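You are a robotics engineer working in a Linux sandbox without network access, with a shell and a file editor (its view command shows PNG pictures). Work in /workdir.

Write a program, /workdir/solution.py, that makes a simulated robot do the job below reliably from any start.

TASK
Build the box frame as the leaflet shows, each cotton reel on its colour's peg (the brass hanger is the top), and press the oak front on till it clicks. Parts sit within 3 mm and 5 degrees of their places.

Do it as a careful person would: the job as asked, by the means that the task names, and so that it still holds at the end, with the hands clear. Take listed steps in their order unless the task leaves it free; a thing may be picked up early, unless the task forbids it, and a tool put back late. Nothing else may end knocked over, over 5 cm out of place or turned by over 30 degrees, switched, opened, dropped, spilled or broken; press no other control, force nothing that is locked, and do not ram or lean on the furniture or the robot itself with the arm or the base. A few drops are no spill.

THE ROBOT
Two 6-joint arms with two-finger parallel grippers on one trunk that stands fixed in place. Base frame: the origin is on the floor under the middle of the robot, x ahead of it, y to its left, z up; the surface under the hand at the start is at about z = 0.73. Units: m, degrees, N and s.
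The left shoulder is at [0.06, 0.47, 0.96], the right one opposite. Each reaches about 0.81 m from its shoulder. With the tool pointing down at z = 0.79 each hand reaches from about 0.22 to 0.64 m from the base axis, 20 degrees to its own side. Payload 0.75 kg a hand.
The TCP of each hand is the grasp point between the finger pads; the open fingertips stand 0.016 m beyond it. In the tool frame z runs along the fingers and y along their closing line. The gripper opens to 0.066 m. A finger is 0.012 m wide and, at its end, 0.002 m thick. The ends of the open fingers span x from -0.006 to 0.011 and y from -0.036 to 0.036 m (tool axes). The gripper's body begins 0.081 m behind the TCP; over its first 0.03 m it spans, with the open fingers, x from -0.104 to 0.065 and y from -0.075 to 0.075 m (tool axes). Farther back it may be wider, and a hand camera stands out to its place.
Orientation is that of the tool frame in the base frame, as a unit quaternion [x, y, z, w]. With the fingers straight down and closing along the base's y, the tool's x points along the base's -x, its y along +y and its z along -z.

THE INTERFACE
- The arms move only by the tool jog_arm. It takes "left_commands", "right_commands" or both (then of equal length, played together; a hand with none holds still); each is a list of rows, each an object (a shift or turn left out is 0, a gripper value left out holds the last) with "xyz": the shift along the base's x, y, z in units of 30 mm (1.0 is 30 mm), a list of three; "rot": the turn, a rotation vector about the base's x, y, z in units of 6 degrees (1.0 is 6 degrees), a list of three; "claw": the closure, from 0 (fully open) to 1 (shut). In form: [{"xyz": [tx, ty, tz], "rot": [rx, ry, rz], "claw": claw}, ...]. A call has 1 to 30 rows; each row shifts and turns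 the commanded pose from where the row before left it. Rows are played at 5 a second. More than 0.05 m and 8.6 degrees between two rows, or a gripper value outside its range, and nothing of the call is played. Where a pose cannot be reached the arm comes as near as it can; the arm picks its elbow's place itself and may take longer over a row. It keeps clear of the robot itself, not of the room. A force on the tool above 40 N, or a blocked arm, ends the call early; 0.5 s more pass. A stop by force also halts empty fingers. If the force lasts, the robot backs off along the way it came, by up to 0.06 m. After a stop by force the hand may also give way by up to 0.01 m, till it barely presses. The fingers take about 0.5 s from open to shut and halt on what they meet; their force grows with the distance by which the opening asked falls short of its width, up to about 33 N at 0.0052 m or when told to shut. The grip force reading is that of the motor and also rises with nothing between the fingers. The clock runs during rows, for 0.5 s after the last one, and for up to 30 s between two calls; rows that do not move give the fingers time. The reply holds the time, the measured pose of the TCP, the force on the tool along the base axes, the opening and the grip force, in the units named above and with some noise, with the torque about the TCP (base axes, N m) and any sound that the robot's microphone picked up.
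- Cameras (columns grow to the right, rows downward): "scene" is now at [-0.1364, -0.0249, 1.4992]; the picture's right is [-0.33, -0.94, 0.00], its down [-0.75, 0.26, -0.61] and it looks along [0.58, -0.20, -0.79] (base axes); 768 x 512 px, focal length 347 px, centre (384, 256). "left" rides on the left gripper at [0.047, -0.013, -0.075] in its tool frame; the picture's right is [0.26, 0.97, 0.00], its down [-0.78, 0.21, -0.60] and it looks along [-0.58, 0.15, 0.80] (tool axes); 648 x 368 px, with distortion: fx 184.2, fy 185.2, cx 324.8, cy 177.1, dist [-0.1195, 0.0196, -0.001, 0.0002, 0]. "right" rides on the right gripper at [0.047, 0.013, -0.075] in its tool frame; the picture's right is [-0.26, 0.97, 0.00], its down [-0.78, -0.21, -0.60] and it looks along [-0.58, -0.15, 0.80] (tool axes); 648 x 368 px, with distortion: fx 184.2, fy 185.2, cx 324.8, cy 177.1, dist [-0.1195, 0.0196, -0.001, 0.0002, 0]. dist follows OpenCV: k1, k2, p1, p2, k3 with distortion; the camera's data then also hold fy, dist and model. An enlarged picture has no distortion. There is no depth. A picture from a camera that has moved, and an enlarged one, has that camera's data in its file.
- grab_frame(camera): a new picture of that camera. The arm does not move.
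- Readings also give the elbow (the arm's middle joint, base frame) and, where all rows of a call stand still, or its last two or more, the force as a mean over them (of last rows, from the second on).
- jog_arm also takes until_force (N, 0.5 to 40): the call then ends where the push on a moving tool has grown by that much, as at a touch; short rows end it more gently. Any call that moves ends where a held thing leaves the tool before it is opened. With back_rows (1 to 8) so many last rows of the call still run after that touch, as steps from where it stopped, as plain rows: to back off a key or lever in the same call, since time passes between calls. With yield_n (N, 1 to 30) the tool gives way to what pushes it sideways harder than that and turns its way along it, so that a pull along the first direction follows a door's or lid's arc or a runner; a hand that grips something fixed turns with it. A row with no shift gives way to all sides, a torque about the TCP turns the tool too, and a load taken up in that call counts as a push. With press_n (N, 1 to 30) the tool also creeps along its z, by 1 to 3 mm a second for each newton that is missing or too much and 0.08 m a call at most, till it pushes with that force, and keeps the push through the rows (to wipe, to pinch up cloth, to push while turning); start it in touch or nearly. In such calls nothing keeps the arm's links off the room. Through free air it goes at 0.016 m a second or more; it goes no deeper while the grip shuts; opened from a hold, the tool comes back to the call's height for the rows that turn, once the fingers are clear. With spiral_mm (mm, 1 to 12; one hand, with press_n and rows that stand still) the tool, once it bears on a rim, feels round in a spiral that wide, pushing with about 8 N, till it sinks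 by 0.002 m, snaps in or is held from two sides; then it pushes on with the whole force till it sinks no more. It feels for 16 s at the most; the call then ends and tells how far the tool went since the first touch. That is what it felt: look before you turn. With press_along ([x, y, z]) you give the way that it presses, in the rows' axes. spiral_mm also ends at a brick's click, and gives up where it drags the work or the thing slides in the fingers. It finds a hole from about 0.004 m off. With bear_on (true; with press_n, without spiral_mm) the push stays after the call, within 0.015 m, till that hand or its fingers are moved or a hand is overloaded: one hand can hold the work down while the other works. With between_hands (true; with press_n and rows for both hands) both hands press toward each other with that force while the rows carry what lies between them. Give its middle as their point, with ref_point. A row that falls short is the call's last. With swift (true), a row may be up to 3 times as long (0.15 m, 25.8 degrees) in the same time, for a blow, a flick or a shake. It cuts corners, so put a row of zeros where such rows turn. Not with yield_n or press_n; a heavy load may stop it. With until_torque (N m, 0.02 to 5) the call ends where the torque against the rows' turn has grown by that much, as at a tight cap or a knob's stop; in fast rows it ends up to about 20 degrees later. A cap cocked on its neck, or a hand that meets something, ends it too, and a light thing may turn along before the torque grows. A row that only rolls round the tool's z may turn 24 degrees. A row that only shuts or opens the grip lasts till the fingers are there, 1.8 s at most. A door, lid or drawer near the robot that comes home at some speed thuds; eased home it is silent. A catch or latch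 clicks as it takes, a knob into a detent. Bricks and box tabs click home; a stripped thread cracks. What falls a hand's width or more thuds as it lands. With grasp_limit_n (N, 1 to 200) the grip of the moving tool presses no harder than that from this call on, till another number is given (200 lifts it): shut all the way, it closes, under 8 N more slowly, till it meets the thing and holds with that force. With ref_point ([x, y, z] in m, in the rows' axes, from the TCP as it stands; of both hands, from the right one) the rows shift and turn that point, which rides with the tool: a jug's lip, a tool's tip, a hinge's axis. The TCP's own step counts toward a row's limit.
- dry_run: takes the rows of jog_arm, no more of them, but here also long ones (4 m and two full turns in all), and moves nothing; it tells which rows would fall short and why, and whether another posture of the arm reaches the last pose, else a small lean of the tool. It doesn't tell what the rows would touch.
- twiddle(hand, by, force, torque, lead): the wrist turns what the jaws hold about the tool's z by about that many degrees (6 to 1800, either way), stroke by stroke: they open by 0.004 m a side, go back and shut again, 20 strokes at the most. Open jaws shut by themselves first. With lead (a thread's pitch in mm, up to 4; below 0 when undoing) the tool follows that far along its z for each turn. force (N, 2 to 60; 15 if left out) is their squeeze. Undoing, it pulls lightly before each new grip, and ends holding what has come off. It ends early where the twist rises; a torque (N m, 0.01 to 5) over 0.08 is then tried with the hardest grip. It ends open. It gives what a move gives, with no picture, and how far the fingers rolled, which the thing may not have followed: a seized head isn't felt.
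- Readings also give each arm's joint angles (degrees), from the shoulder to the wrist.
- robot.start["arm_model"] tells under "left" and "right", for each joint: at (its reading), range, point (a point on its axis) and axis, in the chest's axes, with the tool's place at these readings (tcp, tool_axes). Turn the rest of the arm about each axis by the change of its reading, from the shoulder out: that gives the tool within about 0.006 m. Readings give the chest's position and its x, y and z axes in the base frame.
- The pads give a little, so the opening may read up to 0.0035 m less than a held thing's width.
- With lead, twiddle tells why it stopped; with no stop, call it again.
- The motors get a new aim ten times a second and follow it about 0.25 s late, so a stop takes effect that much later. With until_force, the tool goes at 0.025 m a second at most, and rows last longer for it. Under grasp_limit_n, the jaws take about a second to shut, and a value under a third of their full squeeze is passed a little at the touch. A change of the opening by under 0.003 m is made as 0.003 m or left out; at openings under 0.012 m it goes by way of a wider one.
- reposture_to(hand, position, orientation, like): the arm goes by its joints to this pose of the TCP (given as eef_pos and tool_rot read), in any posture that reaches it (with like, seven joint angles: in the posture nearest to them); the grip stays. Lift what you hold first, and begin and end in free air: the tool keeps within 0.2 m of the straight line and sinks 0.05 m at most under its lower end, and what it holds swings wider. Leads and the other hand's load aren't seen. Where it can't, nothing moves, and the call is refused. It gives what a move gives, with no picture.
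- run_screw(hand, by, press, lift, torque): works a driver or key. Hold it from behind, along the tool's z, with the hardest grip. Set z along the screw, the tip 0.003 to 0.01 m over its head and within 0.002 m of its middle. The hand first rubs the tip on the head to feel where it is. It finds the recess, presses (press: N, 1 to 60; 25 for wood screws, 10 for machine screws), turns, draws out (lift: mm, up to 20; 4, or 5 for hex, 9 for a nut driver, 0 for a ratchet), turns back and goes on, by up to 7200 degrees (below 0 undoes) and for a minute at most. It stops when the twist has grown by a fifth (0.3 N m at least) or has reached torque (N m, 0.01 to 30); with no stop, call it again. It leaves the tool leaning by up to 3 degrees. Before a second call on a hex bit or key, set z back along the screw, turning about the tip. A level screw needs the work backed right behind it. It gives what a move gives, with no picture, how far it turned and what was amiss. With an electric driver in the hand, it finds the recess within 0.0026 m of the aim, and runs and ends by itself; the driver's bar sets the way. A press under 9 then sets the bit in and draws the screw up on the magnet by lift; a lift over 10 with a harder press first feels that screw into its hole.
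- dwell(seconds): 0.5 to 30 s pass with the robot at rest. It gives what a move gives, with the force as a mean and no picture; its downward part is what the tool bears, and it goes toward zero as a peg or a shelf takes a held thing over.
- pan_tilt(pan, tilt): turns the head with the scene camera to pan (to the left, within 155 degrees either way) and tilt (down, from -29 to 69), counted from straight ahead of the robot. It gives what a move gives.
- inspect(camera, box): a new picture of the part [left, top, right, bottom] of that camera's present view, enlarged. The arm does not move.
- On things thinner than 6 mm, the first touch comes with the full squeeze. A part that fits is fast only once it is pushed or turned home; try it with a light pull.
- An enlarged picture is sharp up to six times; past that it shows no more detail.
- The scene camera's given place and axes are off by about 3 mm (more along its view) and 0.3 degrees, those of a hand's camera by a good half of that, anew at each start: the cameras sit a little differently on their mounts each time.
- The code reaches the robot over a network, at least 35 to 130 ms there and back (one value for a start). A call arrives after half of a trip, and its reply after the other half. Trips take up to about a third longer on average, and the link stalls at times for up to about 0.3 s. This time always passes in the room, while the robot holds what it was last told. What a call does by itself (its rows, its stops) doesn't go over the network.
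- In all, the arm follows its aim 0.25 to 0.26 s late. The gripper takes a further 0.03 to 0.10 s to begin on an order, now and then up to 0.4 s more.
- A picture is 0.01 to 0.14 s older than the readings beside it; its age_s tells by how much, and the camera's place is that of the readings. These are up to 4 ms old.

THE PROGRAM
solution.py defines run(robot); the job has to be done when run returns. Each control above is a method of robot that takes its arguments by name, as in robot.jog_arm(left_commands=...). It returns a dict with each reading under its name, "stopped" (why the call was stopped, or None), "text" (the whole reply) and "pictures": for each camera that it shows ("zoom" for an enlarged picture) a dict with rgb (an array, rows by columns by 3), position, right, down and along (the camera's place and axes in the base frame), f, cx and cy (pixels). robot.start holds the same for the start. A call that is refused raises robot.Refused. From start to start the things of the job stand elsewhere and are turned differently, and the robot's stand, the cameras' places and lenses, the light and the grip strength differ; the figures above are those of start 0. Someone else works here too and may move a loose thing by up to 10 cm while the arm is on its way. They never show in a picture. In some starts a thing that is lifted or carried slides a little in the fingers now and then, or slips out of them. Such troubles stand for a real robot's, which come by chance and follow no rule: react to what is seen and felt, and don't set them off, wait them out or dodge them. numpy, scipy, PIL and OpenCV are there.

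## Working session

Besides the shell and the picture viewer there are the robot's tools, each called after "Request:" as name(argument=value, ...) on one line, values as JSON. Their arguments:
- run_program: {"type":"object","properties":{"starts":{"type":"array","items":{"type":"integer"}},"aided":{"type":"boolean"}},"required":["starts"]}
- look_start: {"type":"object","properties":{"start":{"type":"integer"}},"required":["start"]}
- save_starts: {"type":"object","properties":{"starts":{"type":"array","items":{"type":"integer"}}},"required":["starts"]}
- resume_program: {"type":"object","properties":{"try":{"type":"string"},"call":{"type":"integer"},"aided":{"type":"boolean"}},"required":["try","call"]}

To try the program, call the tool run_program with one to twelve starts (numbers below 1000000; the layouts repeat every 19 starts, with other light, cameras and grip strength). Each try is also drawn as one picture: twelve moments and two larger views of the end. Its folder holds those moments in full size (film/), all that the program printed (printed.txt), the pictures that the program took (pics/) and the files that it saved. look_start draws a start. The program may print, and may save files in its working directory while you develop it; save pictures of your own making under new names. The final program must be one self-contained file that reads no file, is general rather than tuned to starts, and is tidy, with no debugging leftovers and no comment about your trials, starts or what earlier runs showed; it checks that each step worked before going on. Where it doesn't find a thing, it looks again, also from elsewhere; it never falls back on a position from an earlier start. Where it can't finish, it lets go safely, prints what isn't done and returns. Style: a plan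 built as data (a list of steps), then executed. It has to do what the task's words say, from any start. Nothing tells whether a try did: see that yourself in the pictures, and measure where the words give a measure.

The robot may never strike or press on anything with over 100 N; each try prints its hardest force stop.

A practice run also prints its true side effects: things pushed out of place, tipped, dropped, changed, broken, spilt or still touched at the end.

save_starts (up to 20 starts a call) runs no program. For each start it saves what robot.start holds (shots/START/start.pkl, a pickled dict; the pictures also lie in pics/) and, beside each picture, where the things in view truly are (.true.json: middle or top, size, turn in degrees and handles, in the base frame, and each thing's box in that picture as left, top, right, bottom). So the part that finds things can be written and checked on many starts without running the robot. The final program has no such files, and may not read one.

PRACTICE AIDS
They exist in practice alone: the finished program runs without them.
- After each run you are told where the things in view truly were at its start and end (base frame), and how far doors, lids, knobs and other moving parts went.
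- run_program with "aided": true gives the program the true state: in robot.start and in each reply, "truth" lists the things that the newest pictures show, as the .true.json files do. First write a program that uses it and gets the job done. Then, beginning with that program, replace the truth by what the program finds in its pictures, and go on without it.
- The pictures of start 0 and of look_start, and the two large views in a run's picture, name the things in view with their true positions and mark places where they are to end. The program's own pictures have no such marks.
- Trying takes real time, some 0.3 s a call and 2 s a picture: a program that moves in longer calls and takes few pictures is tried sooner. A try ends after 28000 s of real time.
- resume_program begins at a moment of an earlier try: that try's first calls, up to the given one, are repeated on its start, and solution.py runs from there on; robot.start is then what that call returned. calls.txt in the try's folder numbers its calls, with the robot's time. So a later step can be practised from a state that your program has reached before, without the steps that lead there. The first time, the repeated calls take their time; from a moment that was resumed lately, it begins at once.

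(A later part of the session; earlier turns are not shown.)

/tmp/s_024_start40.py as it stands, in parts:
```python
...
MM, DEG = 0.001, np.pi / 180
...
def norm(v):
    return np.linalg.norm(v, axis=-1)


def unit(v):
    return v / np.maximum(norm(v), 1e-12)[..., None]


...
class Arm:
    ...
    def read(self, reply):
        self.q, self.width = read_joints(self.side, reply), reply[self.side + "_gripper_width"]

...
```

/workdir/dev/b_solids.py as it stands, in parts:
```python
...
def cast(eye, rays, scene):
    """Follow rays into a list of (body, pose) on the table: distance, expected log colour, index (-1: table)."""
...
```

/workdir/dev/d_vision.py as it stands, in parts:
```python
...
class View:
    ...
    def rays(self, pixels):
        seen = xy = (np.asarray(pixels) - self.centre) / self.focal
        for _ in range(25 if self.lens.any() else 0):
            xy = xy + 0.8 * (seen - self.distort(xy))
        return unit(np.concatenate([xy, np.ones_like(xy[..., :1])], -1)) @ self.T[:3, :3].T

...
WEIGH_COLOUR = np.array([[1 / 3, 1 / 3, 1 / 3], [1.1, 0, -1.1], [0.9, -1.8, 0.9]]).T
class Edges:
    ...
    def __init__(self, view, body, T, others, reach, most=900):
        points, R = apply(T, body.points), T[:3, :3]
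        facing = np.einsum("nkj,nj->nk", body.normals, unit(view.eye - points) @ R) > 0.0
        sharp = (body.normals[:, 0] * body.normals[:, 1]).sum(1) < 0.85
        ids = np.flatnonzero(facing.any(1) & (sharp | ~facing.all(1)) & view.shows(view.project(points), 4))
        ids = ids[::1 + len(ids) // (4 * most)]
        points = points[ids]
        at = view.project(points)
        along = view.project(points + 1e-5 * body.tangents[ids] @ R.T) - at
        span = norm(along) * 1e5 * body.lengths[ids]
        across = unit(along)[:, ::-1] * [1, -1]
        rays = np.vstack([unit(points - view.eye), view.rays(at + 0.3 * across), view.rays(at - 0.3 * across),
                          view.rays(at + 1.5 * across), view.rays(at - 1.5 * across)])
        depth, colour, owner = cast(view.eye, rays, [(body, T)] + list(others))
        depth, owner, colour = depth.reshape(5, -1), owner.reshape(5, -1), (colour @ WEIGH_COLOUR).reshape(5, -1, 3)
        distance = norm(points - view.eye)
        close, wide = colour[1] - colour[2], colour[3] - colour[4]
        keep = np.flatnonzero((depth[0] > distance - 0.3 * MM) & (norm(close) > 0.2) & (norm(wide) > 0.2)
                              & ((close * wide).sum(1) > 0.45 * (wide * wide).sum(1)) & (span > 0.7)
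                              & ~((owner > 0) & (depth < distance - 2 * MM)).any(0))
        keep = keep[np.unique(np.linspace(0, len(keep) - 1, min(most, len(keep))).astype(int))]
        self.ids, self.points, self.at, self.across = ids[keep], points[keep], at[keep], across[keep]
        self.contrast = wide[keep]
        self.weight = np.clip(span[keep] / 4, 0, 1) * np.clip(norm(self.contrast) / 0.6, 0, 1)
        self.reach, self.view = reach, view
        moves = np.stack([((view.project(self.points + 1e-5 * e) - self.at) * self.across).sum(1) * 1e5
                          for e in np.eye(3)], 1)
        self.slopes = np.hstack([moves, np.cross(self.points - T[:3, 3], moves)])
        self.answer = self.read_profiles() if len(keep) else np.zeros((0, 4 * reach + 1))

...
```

View /tmp/022_start41.png

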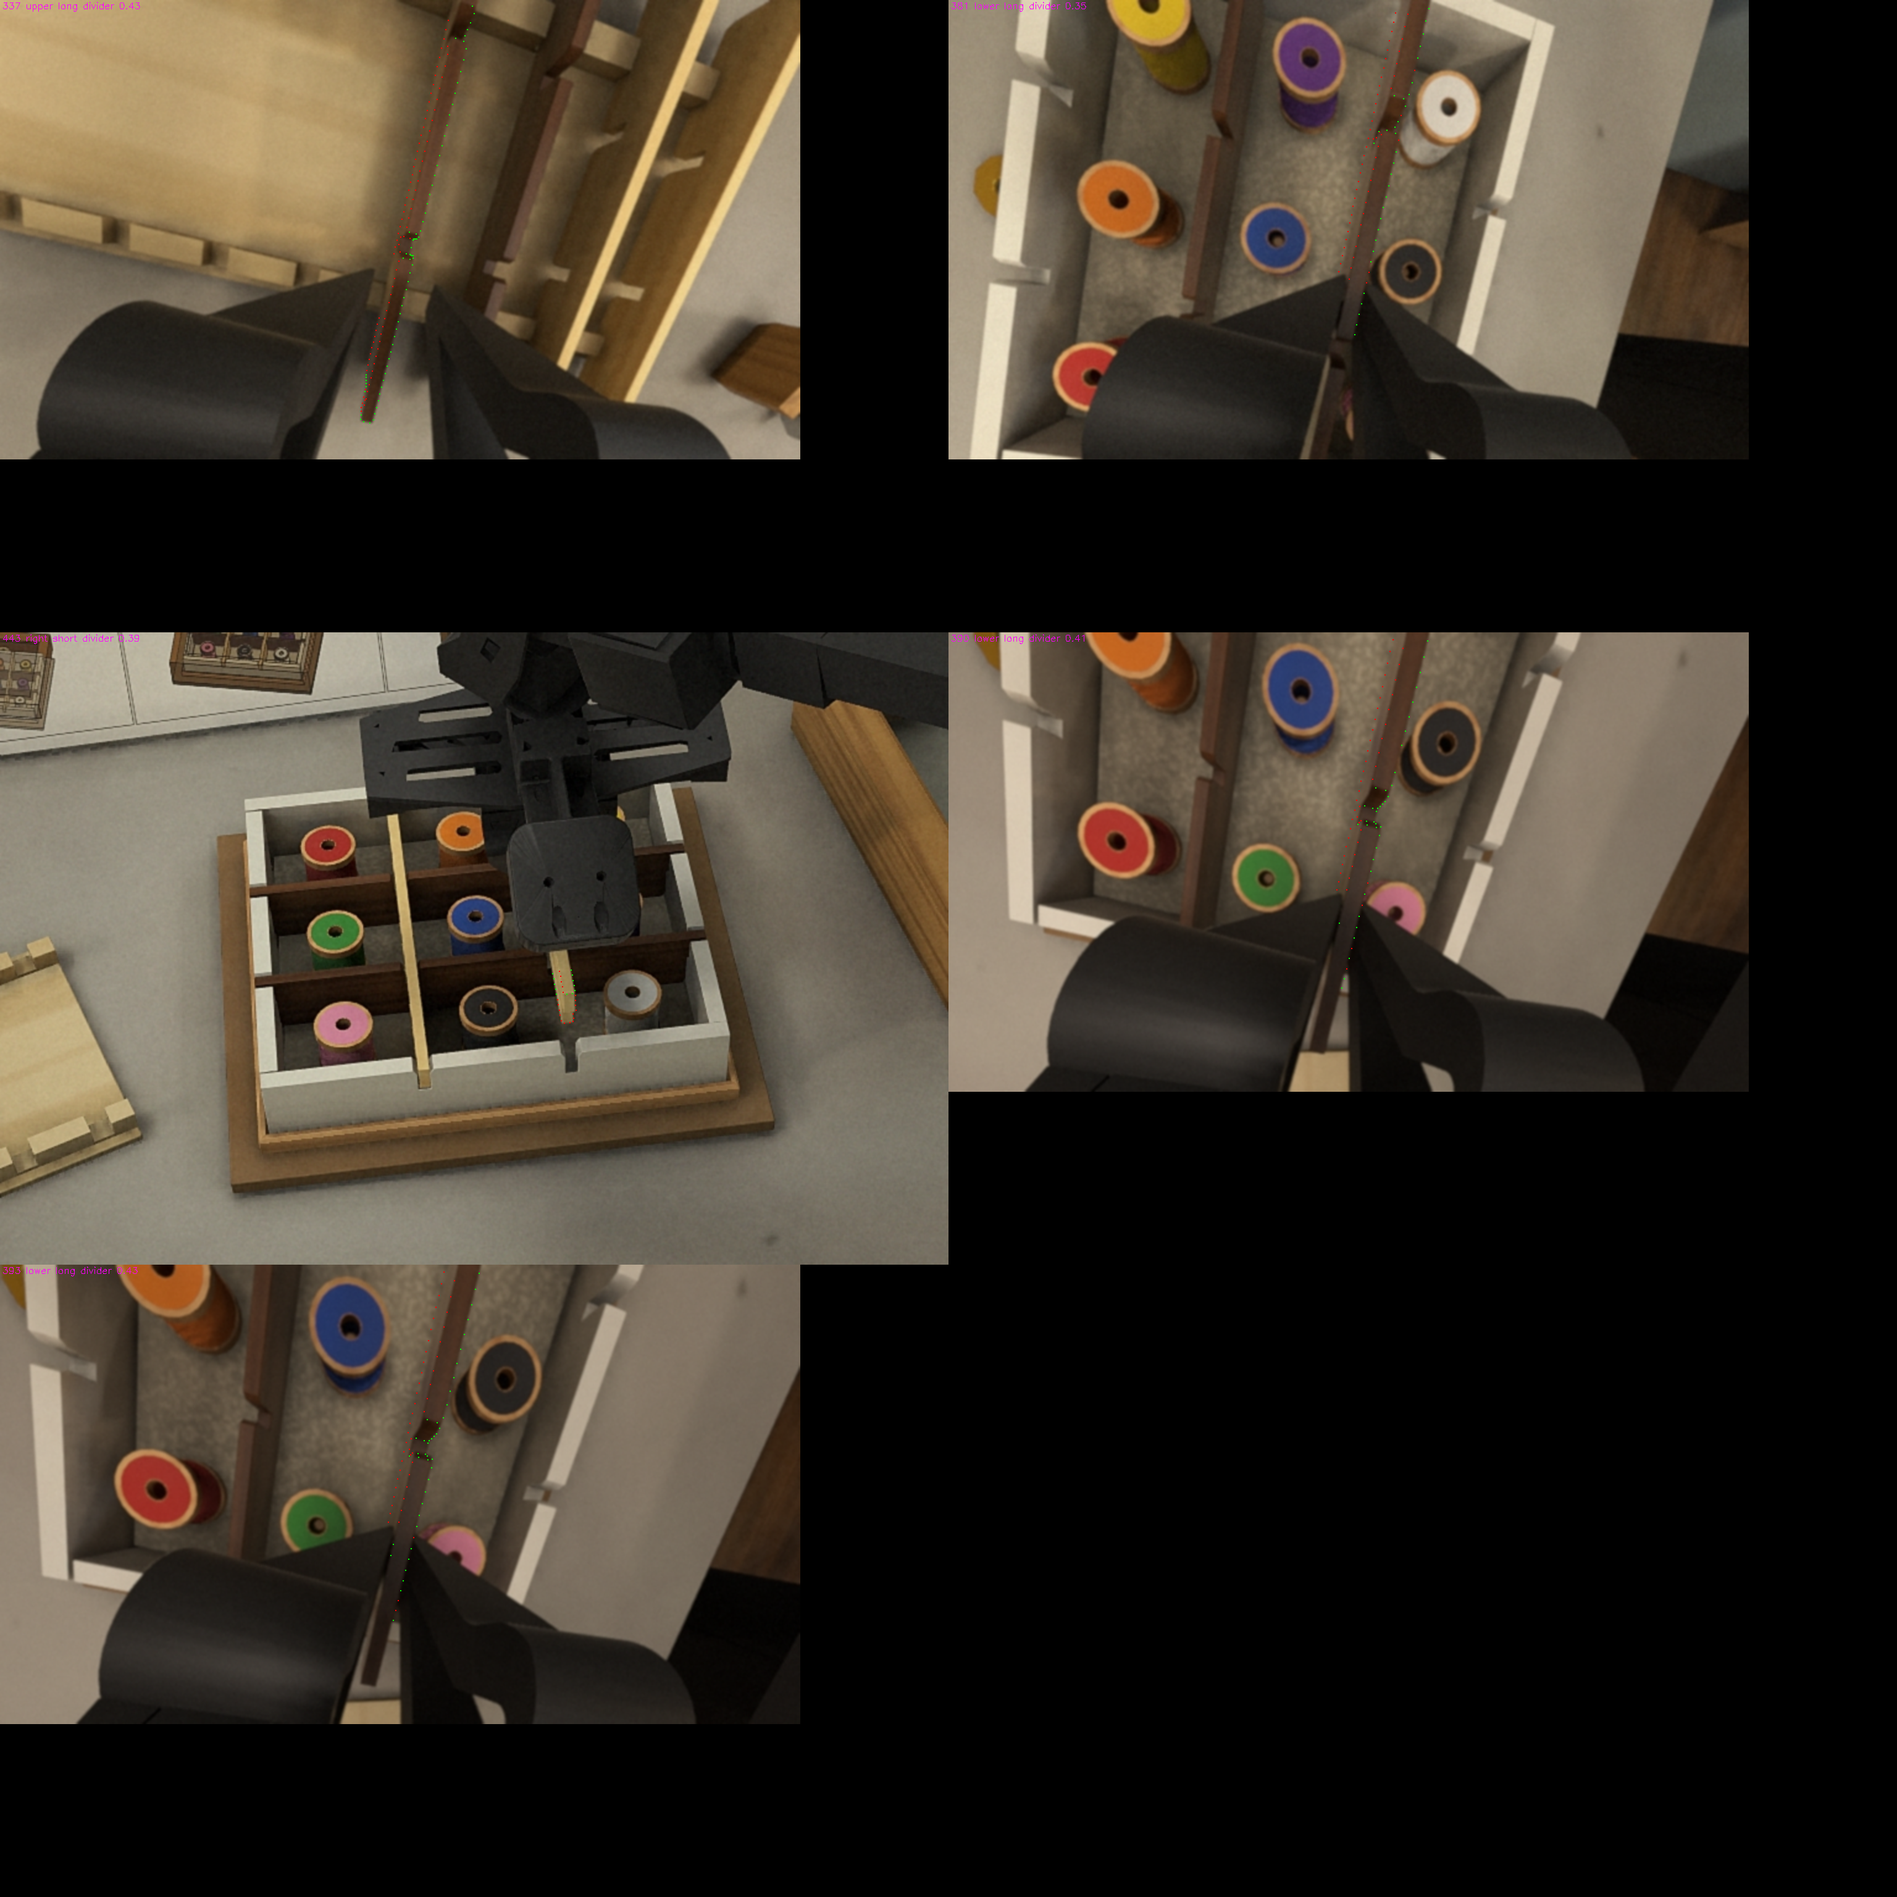

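```bash
cd /workdir; python3 - <<'E'
f='dev/d_vision.py'; s=open(f).read()
old=s[s.index("        rays = np.vstack([unit(points - view.eye)"):s.index("        keep = keep[np.unique")]
s=s.replace(old,'''        beside = [view.rays(at + offset * across) for offset in (0.3, -0.3, 1.5, -1.5, 6, -6)]
        depth, colour, owner = cast(view.eye, np.vstack([unit(points - view.eye), *beside]), [(body, T), *others])
        depth, owner, colour = depth.reshape(7, -1), owner.reshape(7, -1), (colour @ WEIGH_COLOUR).reshape(7, -1, 3)
        distance = norm(points - view.eye)
        close, wide, widest = colour[1::2] - colour[2::2]
        hidden = (depth[0] < distance - 0.3 * MM) | ((owner > 0) & (depth < distance - 2 * MM))[:5].any(0)
        strength = (wide * wide).sum(1)
        keep = np.flatnonzero(~hidden & (norm(close) > 0.2) & (norm(wide) > 0.2) & (span > 0.7)
                              & ((close * wide).sum(1) > 0.45 * strength) & (np.abs((widest * wide).sum(1)) < 1.7 * strength)
                              & ((widest * wide).sum(1) > -0.3 * strength))
''')
open(f,'w').write(s)
E
python3 dev/refit.py 022_start40 022_start46 > /tmp/o1 & python3 dev/refit.py 022_start41 022_start51; wait; cat /tmp/o1 | grep divider
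```

```text
('backF', False, False) 41 old [0.5  0.68 0.93] new [0.58 0.75 0.9 ] false [0.26 0.57 0.85]
('backF', True, False) 38 old [0.75 0.75 0.85] new [0.84 0.85 0.88] false [0.31 0.4  0.87]
('backT', False, False) 8 old [0.46 0.48 0.58] new [0.47 0.48 0.61] false [0.15 0.27 0.27]
('backT', True, False) 10 old [0.63 0.67 0.75] new [0.71 0.71 0.85] false [0.27 0.34 0.39]
('dividerF', False, False) 8 old [0.77 0.79 0.85] new [0.79 0.8  0.84] false [0.08 0.62 0.63]
('dividerF', False, True) 17 old [0.33 0.46 0.6 ] new [0.45 0.47 0.73] false [0.41 0.74 0.85]
('dividerF', True, True) 9 old [0.41 0.53 0.62] new [0.42 0.5  0.68] false [0.42 0.5  0.5 ]
('dividerLF', False, False) 8 old [0.36 0.38 0.41] new [0.44 0.45 0.65] false [0.12 0.48 0.84]
('dividerLF', False, True) 15 old [0.33 0.36 0.47] new [0.35 0.37 0.57] false [0.33 0.45 0.66]
('dividerLF', True, True) 11 old [0.79 0.8  0.94] new [0.8  0.84 0.91] false [0.32 0.46 0.46]
('liningF', False, False) 16 old [0.6  0.78 0.95] new [0.91 0.91 0.95] false [0.17 0.57 0.57]
('liningF', False, True) 25 old [0.58 0.7  0.85] new [0.62 0.67 0.85] false [0.2  0.58 0.62]
('liningF', True, True) 15 old [0.8  0.84 0.9 ] new [0.67 0.71 0.86] false [0.31 0.56 0.88]
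('rackF', False, False) 20 old [0.6  0.62 0.68] new [0.63 0.67 0.72] false [0.25 0.39 0.42]
('rackT', False, False) 12 old [0.6  0.67 0.78] new [0.6  0.67 0.76] false [0.14 0.43 0.48]
('reelF', False, False) 15 old [0.72 0.75 0.81] new [0.7  0.78 0.87] false [0. 0. 0.]
('reelF', False, True) 15 old [0.67 0.76 0.83] new [0.76 0.86 0.91] false [0. 0. 0.]
('reelF', True, True) 7 old [0.66 0.67 0.78] new [0.63 0.7  0.79] false [0.   0.09 0.23]
('dividerF', False, False) 4 old [0.83 0.83 0.83] new [0.84 0.84 0.85] false [0.33 0.66 0.66]
('dividerF', False, True) 10 old [0.68 0.68 0.8 ] new [0.71 0.72 0.84] false [0.14 0.62 0.83]
('dividerF', True, True) 2 old [0.77 0.77 0.78] new [0.76 0.76 0.77] false [0.26 0.35 0.37]
('dividerLF', False, False) 8 old [0.43 0.44 0.45] new [0.47 0.5  0.56] false [0.07 0.27 0.41]
('dividerLF', False, True) 17 old [0.37 0.42 0.61] new [0.42 0.53 0.7 ] false [0.33 0.54 0.56]
('dividerLF', True, True) 7 old [0.6  0.76 0.89] new [0.59 0.77 0.92] false [0.34 0.44 0.46]
```

```bash
cd /workdir && wc -l dev/*.py && cat dev/a_geom.py dev/f_belief.py dev/g_robot.py
```

```text
   141 dev/a_geom.py
   126 dev/b_solids.py
     4 dev/build.py
    23 dev/bundle.py
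   104 dev/c_shapes.py
   184 dev/d_vision.py
    83 dev/e_finder.py
    77 dev/f_belief.py
   160 dev/g_robot.py
    59 dev/h_kinds.py
   145 dev/i_bench.py
   146 dev/j_planner.py
   174 dev/k_worker.py
    25 dev/m_plan.py
    13 dev/mont.py
    87 dev/par.py
    17 dev/refit.py
    42 dev/sim.py
    84 dev/tools.py
    43 dev/x_base.py
    32 dev/x_base2.py
    70 dev/x_dev.py
    43 dev/x_f2.py
    43 dev/x_front.py
    14 dev/x_joint.py
    11 dev/x_main.py
     3 dev/x_survey.py
  1953 total
import itertools
from collections import namedtuple
from functools import lru_cache

import cv2
import numpy as np
from scipy.linalg import block_diag
from scipy.ndimage import gaussian_filter1d, maximum_filter1d
from scipy.spatial import ConvexHull
from scipy.spatial.transform import Rotation

MM, DEG = 0.001, np.pi / 180
TABLE = 0.73
UP = np.array([0.0, 0.0, 1.0])


class Trouble(Exception):
    """A step did not go as planned."""


class Lost(Trouble):
    """A thing is not where it was believed to be."""

    def __init__(self, thing):
        super().__init__(f"the {thing.name} is not where it was")
        self.thing = thing


# ---------------------------------------------------------------- poses (4 x 4 matrices)

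def pose(shift=(0, 0, 0), turn=(0, 0, 0)):
    """The pose with this shift and this rotation vector."""
    T = np.eye(4)
    T[:3, :3] = cv2.Rodrigues(np.array(turn, float))[0]
    T[:3, 3] = shift
    return T


def shift(x=0.0, y=0.0, z=0.0):
    return pose((x, y, z))


def turn(x=0.0, y=0.0, z=0.0):
    return pose(turn=(x, y, z))


def inv(T):
    out = np.eye(4)
    out[:3, :3] = T[:3, :3].T
    out[:3, 3] = -T[:3, 3] @ T[:3, :3]
    return out


def apply(T, points):
    return np.asarray(points) @ T[:3, :3].T + T[:3, 3]


def norm(v):
    return np.linalg.norm(v, axis=-1)


def unit(v):
    return v / np.maximum(norm(v), 1e-12)[..., None]


def nudged(T, step):
    """T shifted by step[:3] and turned about its own origin by step[3:], both in the outer frame."""
    out = pose(turn=step[3:]) @ T
    out[:3, 3] = T[:3, 3] + step[:3]
    return out


def step_between(A, B):
    """The step with nudged(A, step) == B."""
    return np.r_[B[:3, 3] - A[:3, 3], Rotation.from_matrix(B[:3, :3] @ A[:3, :3].T).as_rotvec()]


def yaw_of(T):
    return np.arctan2(T[1, 0], T[0, 0])


def level(T, z):
    """T set upright at the height z."""
    return pose((T[0, 3], T[1, 3], z), (0, 0, yaw_of(T)))


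# ---------------------------------------------------------------- the arms' kinematics

UPPER_ARM, FOREARM, HAND, ELBOW_BEND = 0.3061, 0.3002, 0.2001, 11.16 * DEG
SHOULDER = {"left": np.array([0.06, 0.47, 0.96]), "right": np.array([0.06, -0.47, 0.96])}
JOINT_SIGN = {"left": np.array([-1, 1, 1, -1, 1, -1]), "right": np.ones(6)}
JOINT_LOW = np.array([-175, -104, 2, -175, -105, -175]) * DEG
JOINT_HIGH = np.array([175, 70, 178, 175, 126, 175]) * DEG


def joint_frames(side, q):
    """The frames of the six links, each at its joint, and of the tool."""
    waist = pose(SHOULDER[side], (0, 0, q[0]))
    upper = waist @ turn(y=q[1] + ELBOW_BEND)
    fore = upper @ pose((0, 0, UPPER_ARM), (0, q[2] - ELBOW_BEND, 0))
    roll = fore @ pose((0, 0, FOREARM), (0, 0, q[3]))
    wrist = roll @ turn(y=q[4])
    hand = wrist @ turn(z=q[5])
    return [waist, upper, fore, roll, wrist, hand, hand @ shift(z=HAND)]


def forward(side, q):
    return joint_frames(side, q)[-1]


def jacobian(side, q):
    frames = joint_frames(side, q)
    axes = np.array([F[:3, k] for F, k in zip(frames, (2, 1, 1, 2, 1, 2))])
    levers = frames[-1][:3, 3] - np.array([F[:3, 3] for F in frames[:6]])
    return np.hstack([np.cross(axes, levers), axes]).T


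def inverse(side, T, near=None):
    """Joint angles (elbow up) for a tool pose, or None beyond the reach; the limits are not checked."""
    x, y, z = T[:3, 3] - HAND * T[:3, 2] - SHOULDER[side]
    bend = (x * x + y * y + z * z - UPPER_ARM ** 2 - FOREARM ** 2) / (2 * UPPER_ARM * FOREARM)
    if abs(bend) > 1:
        return None
    bend = np.arccos(bend)
    lean = np.arctan2(np.hypot(x, y), z) - np.arctan2(FOREARM * np.sin(bend), UPPER_ARM + FOREARM * np.cos(bend))
    waist = np.arctan2(y, x)
    W = (turn(z=waist) @ turn(y=lean + bend))[:3, :3].T @ T[:3, :3]
    q = np.array([waist, lean - ELBOW_BEND, bend + ELBOW_BEND, np.arctan2(W[1, 2], W[0, 2]),
                  np.arccos(np.clip(W[2, 2], -1, 1)), np.arctan2(W[2, 1], -W[2, 0])])
    if near is not None:
        q += np.round((near - q) / (2 * np.pi)) * 2 * np.pi
    return q


def read_joints(side, reading):
    """The joint angles that agree best with the coarse angles and the fine position in a reading."""
    q = np.delete(reading[side + "_joint angles"], 2) * DEG * JOINT_SIGN[side]
    T = pose(reading[side + "_eef_pos"], Rotation.from_quat(reading[side + "_tool_rot"]).as_rotvec())
    weight = np.repeat([1 / (0.04 * MM), 1 / (0.06 * DEG), 1 / (0.05 * DEG)], [3, 3, 6])
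    slopes = np.vstack([jacobian(side, q), np.eye(6)]) * weight[:, None]
    return q + np.linalg.lstsq(slopes, np.r_[step_between(forward(side, q), T), np.zeros(6)] * weight, rcond=None)[0]


# ---------------------------------------------------------------- what is believed about poses, and how surely

class Belief:
    """One Kalman filter over the errors of all poses and joint readings."""

    def __init__(self):
        self.spread, self.members = np.zeros((0, 0)), []

    def enrol(self, member, freedom):
        first = len(self.spread)
        self.spread = block_diag(self.spread, freedom @ freedom.T)
        self.members.append(member)
        return slice(first, len(self.spread))

    def learn(self, slopes, step, before, after):
        """Take in that slopes @ errors was found to be step, its spread narrowing from before to after."""
        gain = np.linalg.solve(before, slopes @ self.spread).T
        self.spread -= gain @ (before - after) @ gain.T
        self.spread = (self.spread + self.spread.T) / 2
        for member in self.members:
            member.correct(gain[member.slot] @ step)

    def recast(self, slot, rows, freedom):
        """The errors in a slot become rows @ errors, plus fresh ones."""
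        self.spread[slot] = rows @ self.spread
        self.spread[:, slot] = self.spread @ rows.T
        self.spread[slot, slot] += freedom @ freedom.T

    def fade(self, slot, keep, freedom):
        """The errors in a slot shrink to these shares, and fresh ones are added."""
        self.recast(slot, np.eye(len(self.spread))[slot] * np.reshape(keep, (-1, 1)), freedom)


def lever(origin, point):
    """Turns a step about origin into the same motion as a step about point."""
    M = np.eye(6)
    M[:3, 3:] = np.cross(np.eye(3), point - origin).T
    return M


class Frame:
    """An uncertain pose, in the room or on a carrier; its errors are counted along its own axes."""

    def __init__(self, belief, local, freedom, carrier=None):
        self.belief, self.local, self.carrier = belief, local, carrier
        self.slot = belief.enrol(self, freedom)

    @property
    def T(self):
        return self.carrier.T @ self.local if self.carrier else self.local

    def slopes(self, point):
        """How each error in the belief moves this frame, as a step about a point."""
        T = self.T
        slopes = self.carrier.slopes(point) if self.carrier else np.zeros((6, len(self.belief.spread)))
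        slopes[:, self.slot] = lever(T[:3, 3], point) @ np.kron(np.eye(2), T[:3, :3])
        return slopes

    def correct(self, step):
        self.local = self.local @ pose(step[:3], step[3:])

    def blur(self, freedom):
        self.belief.fade(self.slot, 1, freedom)

    def put(self, local, freedom, carrier=None, keep=0):
        """Give it a new pose; keep marks the axes along which the old belief still holds."""
        self.local, self.carrier = local, carrier
        self.belief.fade(self.slot, keep, freedom)

    def pass_to(self, carrier):
        """It stays where it is, and from now on moves with another carrier."""
        T = self.T
        rows = self.slopes(T[:3, 3]) - (carrier.slopes(T[:3, 3]) if carrier else 0)
        self.belief.recast(self.slot, np.kron(np.eye(2), T[:3, :3].T) @ rows, loose(0, 0))
        self.local, self.carrier = (inv(carrier.T) @ T if carrier else T), carrier


# ---------------------------------------------------------------- cameras and arms

class Camera(Frame):
    def __init__(self, robot, belief, name, picture, local, freedom, carrier=None):
        super().__init__(belief, local, freedom, carrier)
        self.robot, self.name, self.whole = robot, name, View(picture)

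    def enlarge(self, box):
        return self.robot.inspect(camera=self.name, box=[int(round(v)) for v in box])["pictures"]["zoom"]

    def enlarge_at(self, point, width):
        """A picture that shows so many metres around a point."""
        self.whole.T = self.T
        size = self.whole.size
        half = size / 2 * np.clip(width * self.whole.focal[0] / apply(inv(self.T), point)[2] / size[0], 1 / 6, 0.9)
        middle = np.clip(self.whole.project(point), half, size - half)
        return self.enlarge([*(middle - half), *(middle + half)])


HAND_VIEW = (224, 10, 424, 240)
JOINT_ERROR = np.array([0.7, 1.0, 1.0, 2.2, 2.0, 2.5]) * DEG
JOINT_PLAY = np.array([0.11, 0.18, 0.25, 0.25, 0.25, 0.25]) * DEG
RUN_UP = np.array([0.3, 0.9, 0.8, 0.6, 0.8, 0.6]) * DEG
FULL_OPENING = 0.066


def lead(q, lean):
    """How far the aims must be ahead of the joints against sag and friction; lean is the way each joint last went."""
    reach = UPPER_ARM * np.sin(q[1] + ELBOW_BEND) + FOREARM * np.sin(q[1] + q[2])
    return (lean * [0.1, 0.4 + 1.7 * reach, 0.42, 0.05, 0.18, 0.08] - np.array([0, 3.5 * reach - 0.8, 0.3, 0, 0, 0])) * DEG


class Arm:
    """One arm. Its true joint angles are the read ones plus a lasting error and a changing play."""

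    def __init__(self, robot, belief, side, on_reply):
        self.robot, self.belief, self.side, self.on_reply = robot, belief, side, on_reply
        self.errors = np.zeros((2, 6))
        self.slot = belief.enrol(self, np.diag(np.r_[JOINT_ERROR, JOINT_PLAY]))
        self.q, self.lean = read_joints(side, robot.start), np.zeros(6)
        self.aim, self.seen_at = self.q + lead(self.q, self.lean), self.q
        self.read(robot.start)
        picture = robot.start["pictures"][side]
        self.camera = Camera(robot, belief, side, picture, inv(self.T) @ camera_pose(picture), loose(1.8, 0.25), self)

    @property
    def posture(self):
        return self.q + self.errors.sum(0)

    @property
    def T(self):
        return forward(self.side, self.posture)

    def slopes(self, point):
        slopes = np.zeros((6, len(self.belief.spread)))
        slopes[:, self.slot] = np.tile(lever(self.T[:3, 3], point) @ jacobian(self.side, self.posture), 2)
        return slopes

    def correct(self, step):
        self.errors += step.reshape(2, 6)

    def read(self, reply):
        self.q, self.width = read_joints(self.side, reply), reply[self.side + "_gripper_width"]

    def drift(self):
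        """The farther the arm has gone since the last picture, the less is known of its play."""
        way, self.seen_at = self.q - self.seen_at, self.q
        keep = np.exp(-np.abs(way) / (15 * DEG) - norm(way) / (60 * DEG) - 0.05)
        self.errors[1] *= keep
        self.belief.fade(self.slot, np.r_[np.ones(6), keep], np.diag(np.r_[np.zeros(6), JOINT_PLAY * np.sqrt(1 - keep ** 2)]))

    def bodies(self, posture=None, width=None):
        frames = joint_frames(self.side, self.posture if posture is None else posture)
        hand = hand_body(round((self.width if width is None else width) / MM))
        return [(hand, frames[-1]), (LINK, frames[2]), (LINK, frames[1])]

    def suits(self, posture, spare=6 * DEG):
        q = posture - self.errors[0]
        return ((q > JOINT_LOW + spare).all() and (q < JOINT_HIGH - spare * np.array([1, 0.4, 1, 1, 1, 1])).all()
                and q[2] > 26 * DEG + spare and q[4] > 9 * DEG + spare and abs(q[3]) < 126 * DEG - spare)

    def posture_for(self, T):
        """The true joint angles that put the tool at T with some room left to move, or None."""
        posture = inverse(self.side, T)
        return posture if posture is not None and self.suits(posture) else None

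    def reach(self, T):
        posture = inverse(self.side, T)
        if posture is None or not self.suits(posture, -2 * DEG):
            raise Trouble(f"the {self.side} hand cannot reach that far")
        return posture

    def send(self, aims, opening=None, **options):
        """Play joint aims as rows of jog_arm."""
        path = [self.aim]
        for aim in aims:
            step = step_between(forward(self.side, path[-1]), forward(self.side, aim))
            path += list(np.linspace(path[-1], aim, 2 + int(max(norm(step[:3]) / 0.047, norm(step[3:]) / (8 * DEG))))[1:])
        for first in range(0, len(path) - 1, 30):
            poses = [forward(self.side, q) for q in path[first:first + 31]]
            steps = [step_between(a, b) for a, b in zip(poses, poses[1:])]
            rows = [{"xyz": (s[:3] / 0.03).tolist(), "rot": (s[3:] / (6 * DEG)).tolist()} for s in steps]
            if opening is not None:
                rows[0]["claw"] = float(np.clip(1 - opening / FULL_OPENING, 0, 1))
            reply = self.robot.jog_arm(**{self.side + "_commands": rows}, **options)
            self.aim = path[first + len(rows)]
            self.on_reply(reply)
            if reply["stopped"]:
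                self.aim, self.lean = self.q, np.array([0, 0.6, 0.6, 0, 0, 0])
                raise Trouble(f"the {self.side} arm was stopped: {reply['stopped']}")

    def advance(self, moves, opening=None):
        """Make joint moves, one a row."""
        aims, q = [self.aim], self.q
        for move in moves:
            lean = self.lean + np.minimum(np.abs(6 * move / RUN_UP), 1) ** 2 * (np.sign(move) - self.lean)
            aims.append(aims[-1] + move + lead(q + move, lean) - lead(q, self.lean))
            q, self.lean = q + move, lean
        self.send(aims[1:] + aims[-1:], opening)

    def follow(self, postures, pace=0.025, opening=None):
        """Go through postures, by at most pace metres a row."""
        moves, here = [], self.posture
        for posture in postures:
            speed = np.max([np.abs(jacobian(self.side, q) @ (posture - here)) for q in (here, posture)], 0)
            count = int(np.ceil(max(norm(speed[:3]), 0.22 * norm(speed[3:]), 0.2 * np.abs(posture - here).max(), 1e-9)
                                / pace))
            moves += [(posture - here) / count] * count
            here = posture
        self.advance(moves, opening)

    def slide(self, goal, pace=0.012):
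        """Go straight to a pose nearby."""
        start = self.T
        step = step_between(start, goal)
        count = 1 + int(norm(step[:3]) / pace)
        self.follow([self.reach(nudged(start, step * (k + 1) / count)) for k in range(count)], pace)

    def is_at(self, goal, within):
        miss = step_between(self.T, goal)
        return max(norm(miss[:2]), abs(miss[2]) / 4, 0.03 * norm(miss[3:5]), 0.11 * abs(miss[5])) < within

    def run_up(self, posture):
        """A posture just above another one, from where every joint goes on the way that it goes in a descent."""
        sink = np.linalg.solve(jacobian(self.side, posture), [0, 0, -8 * MM, 0, 0, 0])
        return posture - np.copysign(np.maximum(np.abs(sink), RUN_UP), sink + 0.05 * RUN_UP)

    def settle(self, goal, within=0.5 * MM):
        """Come to a pose nearby with the same run-up each time, so that friction leaves the same error."""
        for count, share in enumerate((1, 0.9, 0.7, 0.6, 0.6, 0.6)):
            if self.is_at(goal, within * (1 + 0.15 * count)):
                return
            end = self.posture + share * (self.reach(goal) - self.posture)
            start = self.run_up(end)
            self.follow([start, *np.linspace(start, end, 4)], 0.014)

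    def grip(self, opening, **options):
        self.send([self.aim] * 3, opening, **options)
```

```bash
cd /workdir && cat dev/h_kinds.py dev/i_bench.py
```

```text
# ---------------------------------------------------------------- kinds of things, and ways to hold them

Grasp = namedtuple("Grasp", "tool width cost")       # tool: the tool's pose in the thing's frame
Kind = namedtuple("Kind", "body hull mark rests twins grasps pattern", defaults=((), (), None))
FINGERTIP = np.array([2.9, 0, 16]) * MM


def grasp(tip, heading, lean, width, cost):
    """From above, with the fingertips at tip (mm), leaning about the closing line (degrees)."""
    tool = pose(np.array(tip) * MM, (0, 0, heading * DEG)) @ turn(y=np.pi - lean * DEG) @ shift(*-FINGERTIP)
    return Grasp(tool, width * MM, cost + (lean / 35) ** 2)


def headings(step, stop=360, start=0, z=0.0):
    return [pose((0, 0, z), (0, 0, angle * DEG)) for angle in range(start, stop, step)]


def outline(body):
    return Body([(block(*np.column_stack([body.low, body.high]).ravel()), "table")], 10 * MM)


def reel_kind(colour):
    grasps = [grasp((0, 0, -3), heading, lean, 25, 0) for heading in range(0, 360, 15) for lean in range(-48, 49, 8)]
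    hull = Body(millimetres([(lathe([(13, -14), (13, 14)], count=10), colour)]), 15 * MM)
    return Kind(Body(reel_shape(colour)), hull, colour, [shift(z=TABLE + 14 * MM)], headings(15), grasps)


def strip_kind(shape):
    body = Body(shape)
    end, half, top = body.high / MM
    grasps = [grasp((x, 0, top - depth), heading, lean, 2 * half, (x / 55) ** 2 + (18 - depth) / 8)
              for x in np.arange(-6, 7) * 15 if abs(x) < end - 11 and abs(x) != 30
              for heading in (0, 180) for lean in range(-50, 51, 10) for depth in (12, 18)]
    return Kind(body, outline(body), shape[0][1], [], headings(180), grasps)


def plain_kind(shape, mark, rests):
    body = Body(shape)
    return Kind(body, outline(body), mark, rests)


def front_kind():
    grasps = [grasp((x * 110, y * 95, 46.5), heading + 90 * x, lean, 24, 2 * (lean / 20) ** 2)
              for x, y in ((0, -1), (0, 1), (-1, 0), (1, 0)) for heading in (0, 180) for lean in range(-40, 41, 10)]
    return plain_kind(front_shape(), "oak", headings(8, 180, z=TABLE))._replace(twins=headings(180), grasps=grasps)


LONG_LINING, SHORT_LINING = strip_kind(lining_shape(103, 32.5)), strip_kind(lining_shape(79.5, 27.5))
LONG_DIVIDER, SHORT_DIVIDER = strip_kind(long_divider_shape()), strip_kind(short_divider_shape())
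FRONT = front_kind()
BACK = plain_kind(back_shape(), "brass", headings(8, z=TABLE))._replace(
    hull=blocks_body("board", (-122, 122, -107, 107, 0, 20), (-20, 20, 107, 136, 0, 4),
                     *[(x - 3, x + 3, y - 3, y + 3, 20, 38) for x, y in PEGS]))
RACK = plain_kind(rack_shape(), "rack", headings(6, z=TABLE))
LEAFLET = Kind(Body(leaflet_shape()[:1], 8 * MM),
               Body(millimetres([([(x, y, z) for x, z in ((0, 0), (150, 260), (190, 0)) for y in (-210, 210)], "paper")]), 9),
               "paper", headings(5, 46, -45, TABLE), pattern=Body(leaflet_shape(), 9))


# ---------------------------------------------------------------- the workbench: finding and following things

class Thing(Frame):
    def __init__(self, belief, name, kind):
        super().__init__(belief, np.eye(4), loose(0, 0))
        self.name, self.kind, self.known = name, kind, False


@lru_cache(32)
def joined(*pieces):
    """One body from several, each given as (body, flattened pose). Dividers put the felt in the shade."""
    return Body([(points, "shaded felt" if material == "felt" and len(pieces) > 6 else material)
                 for body, T in pieces for points, material in moved(body.parts, np.reshape(T, (4, 4)))])


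def flat(shifts, spin, T):
    """The freedom (mm, degrees) of a thing at T to slide and spin on the table, along its own axes."""
    return loose((shifts, shifts, 0.2), (0.05, 0.05, spin), inv(T))


class Bench:
    """The robot and all that it knows of the things in front of it."""

    def __init__(self, robot):
        self.robot, self.belief, self.reply = robot, Belief(), robot.start
        self.arms = self.left, self.right = [Arm(robot, self.belief, side, self.take_in) for side in SHOULDER]
        self.fingers = {arm: Frame(self.belief, np.eye(4), loose(0.3, 0.4), arm) for arm in self.arms}
        self.things, self.head = [], None
        self.back, self.rack = self.add("back", BACK), self.add("rack", RACK)
        self.leaflet, self.wall = self.add("leaflet", LEAFLET), self.add("wall", Kind(WALL, WALL, "wall", []))

    def add(self, name, kind):
        self.things.append(Thing(self.belief, name, kind))
        return self.things[-1]

    def take_in(self, reply):
        self.reply = reply
        for arm in self.arms:
            arm.read(reply)

    def other(self, arm):
        return self.left if arm is self.right else self.right

    def aim_head(self, pan=-8, tilt=49):
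        self.take_in(self.robot.pan_tilt(pan=pan, tilt=tilt))
        picture = self.robot.grab_frame(camera="scene")["pictures"]["scene"]
        self.head = Camera(self.robot, self.belief, "scene", picture, camera_pose(picture), loose((3, 3, 5), 0.3))

    def riders(self, thing):
        """The strips that stand in a thing; they are matched as one body with it."""
        return [t for t in self.things if t.known and t.carrier is thing and len(t.kind.twins) == 2]

    def figure(self, thing):
        pieces = [(thing.kind.body, np.eye(4))] + [(t.kind.body, t.local) for t in self.riders(thing)]
        return joined(*[(body, tuple(T.round(4).ravel())) for body, T in pieces]) if pieces[1:] else thing.kind.body

    def scenery(self, *but):
        """All that may hide a thing or show behind it."""
        things = [t for t in self.things if t.known and t not in but]
        whole = [t for t in things if not set(self.riders(t)) & set(but)]
        skipped = [rider for thing in [*but, *whole] for rider in self.riders(thing)]
        things = [(self.figure(t) if t in whole else t.kind.body, t.T) for t in things if t not in skipped]
        return things + self.left.bodies() + self.right.bodies() + [(TRUNK, np.eye(4))]

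    def grip_axes(self, thing):
        """Turns a step of a held thing about the finger pads, in the tool's axes, into a step in its own frame."""
        return np.kron(np.eye(2), thing.local[:3, :3].T) @ lever(FINGERTIP - 6 * MM * UP, thing.local[:3, 3])

    def doubt(self, thing):
        """How a thing may have shifted unnoticed."""
        if thing.carrier in self.arms:
            return self.grip_axes(thing) @ loose((3, 0.3, 3), (3, 4, 0.3))
        return flat(4, 2, thing.T)

    def match(self, camera, view, frame, body, others, doubt=None):
        """Fit a body near its believed pose; returns the fit and a function that takes it into the belief."""
        view.T, T = camera.T, frame.T
        slopes = frame.slopes(T[:3, 3]) - camera.slopes(T[:3, 3])
        floor = loose(0.12 + 0.25 * norm(T[:3, 3] - view.eye), 0.08)
        before = slopes @ self.belief.spread @ slopes.T + floor @ floor.T
        if doubt is not None:
            before += slopes[:, frame.slot] @ doubt @ doubt.T @ slopes[:, frame.slot].T
        fit = Fit(view, body, T, np.linalg.cholesky(before), others)

        def accept():
            if doubt is not None:
                frame.blur(doubt)
            self.belief.learn(slopes, step_between(T, fit.T), before, fit.spread)
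        return fit, accept

    def observe(self, camera, view, thing, doubt=None):
        """Learn from a view of a thing, which may have shifted by doubt. Tells whether it was seen."""
        body, others = self.figure(thing), self.scenery(thing)
        fit, accept = self.match(camera, view, thing, body, others)
        if doubt is not None and fit.match < 0.8:
            wider, accept_wider = self.match(camera, view, thing, body, others, doubt)
            if wider.match > fit.match + 0.08:
                fit, accept = wider, accept_wider
        seen = fit.match > 0.5 and fit.count > 12
        if seen:
            accept()
        return seen

    def observe_fingers(self, arm, camera, view):
        hand = hand_body(round(arm.width / MM))
        others = [(Body(hand.parts[2:], 9), arm.T)] + [item for item in self.scenery() if item[0] is not hand]
        fit, accept = self.match(camera, view, self.fingers[arm], Body(finger_shape(arm.width), MM), others)
        if fit.match > 0.6 and fit.count > 12:
            accept()

    def charts(self, x=0.47, width=0.85):
        middles = [np.array([x, -0.48 + k * CHART_WIDTH, TABLE]) for k in range(3)]
        return [Chart(self.head.enlarge_at(middle, width), self.head.T, middle) for middle in middles]

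    def find_wall(self, chart):
        """The wall on the right ends where the table's hue begins."""
        x, y = np.meshgrid(np.arange(0.3, 0.6, 0.01), np.arange(-0.85, -0.55, 0.002))
        at = chart.project(np.dstack([x, y, np.full_like(x, TABLE)]))
        hue = np.median(cv2.remap(chart.tints, np.float32(at), None, cv2.INTER_LINEAR)[..., 1:], 1)
        edge = y[np.argmax(norm(hue - tints(np.log(COLOURS["table"]))[1:]) < norm(hue - np.median(hue[:40], 0))), 0]
        self.wall.put(shift(0, edge, TABLE), loose(0, 0))
        self.wall.known = True

    def find(self, thing, charts):
        """Seek a thing all over the table. Tells whether it was found."""
        body, others = self.figure(thing), self.scenery(thing)
        pattern = thing.kind.pattern or body
        taken = [(t.kind.hull, t.T) for t in self.things if t.known and t is not thing and t.carrier is None]
        rough = [(score, T, chart) for chart in charts for score, T in chart.candidates(pattern, thing.kind.rests, taken, 3)]
        rough.sort(key=lambda item: -item[0])
        size, best = norm(body.high - body.low), (0, None)
        freedom = loose((30 * size + 2, 30 * size + 2, 0), (0, 0, 4 if len(thing.kind.rests) > 1 else 0))
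        for (_, T, chart), flip in itertools.product(rough[:5], headings(180 if thing is self.back else 360)):
            fit = Fit(chart, body, T @ flip, freedom, others)
            swatch = chart.swatch(pattern, fit.T, others, 1500)
            if fit.count > 10 and chart.bears(swatch, thing.kind.mark):
                merit = fit.match * chart.likeness(swatch)[0]
                best = max(best, (merit, fit.T, chart), key=lambda item: item[0])
        thing.known = best[0] > 0.25
        if thing.known:
            thing.put(best[1], flat(8, 1.5, best[1]))
            self.observe(self.head, best[2], thing)
        return thing.known
```

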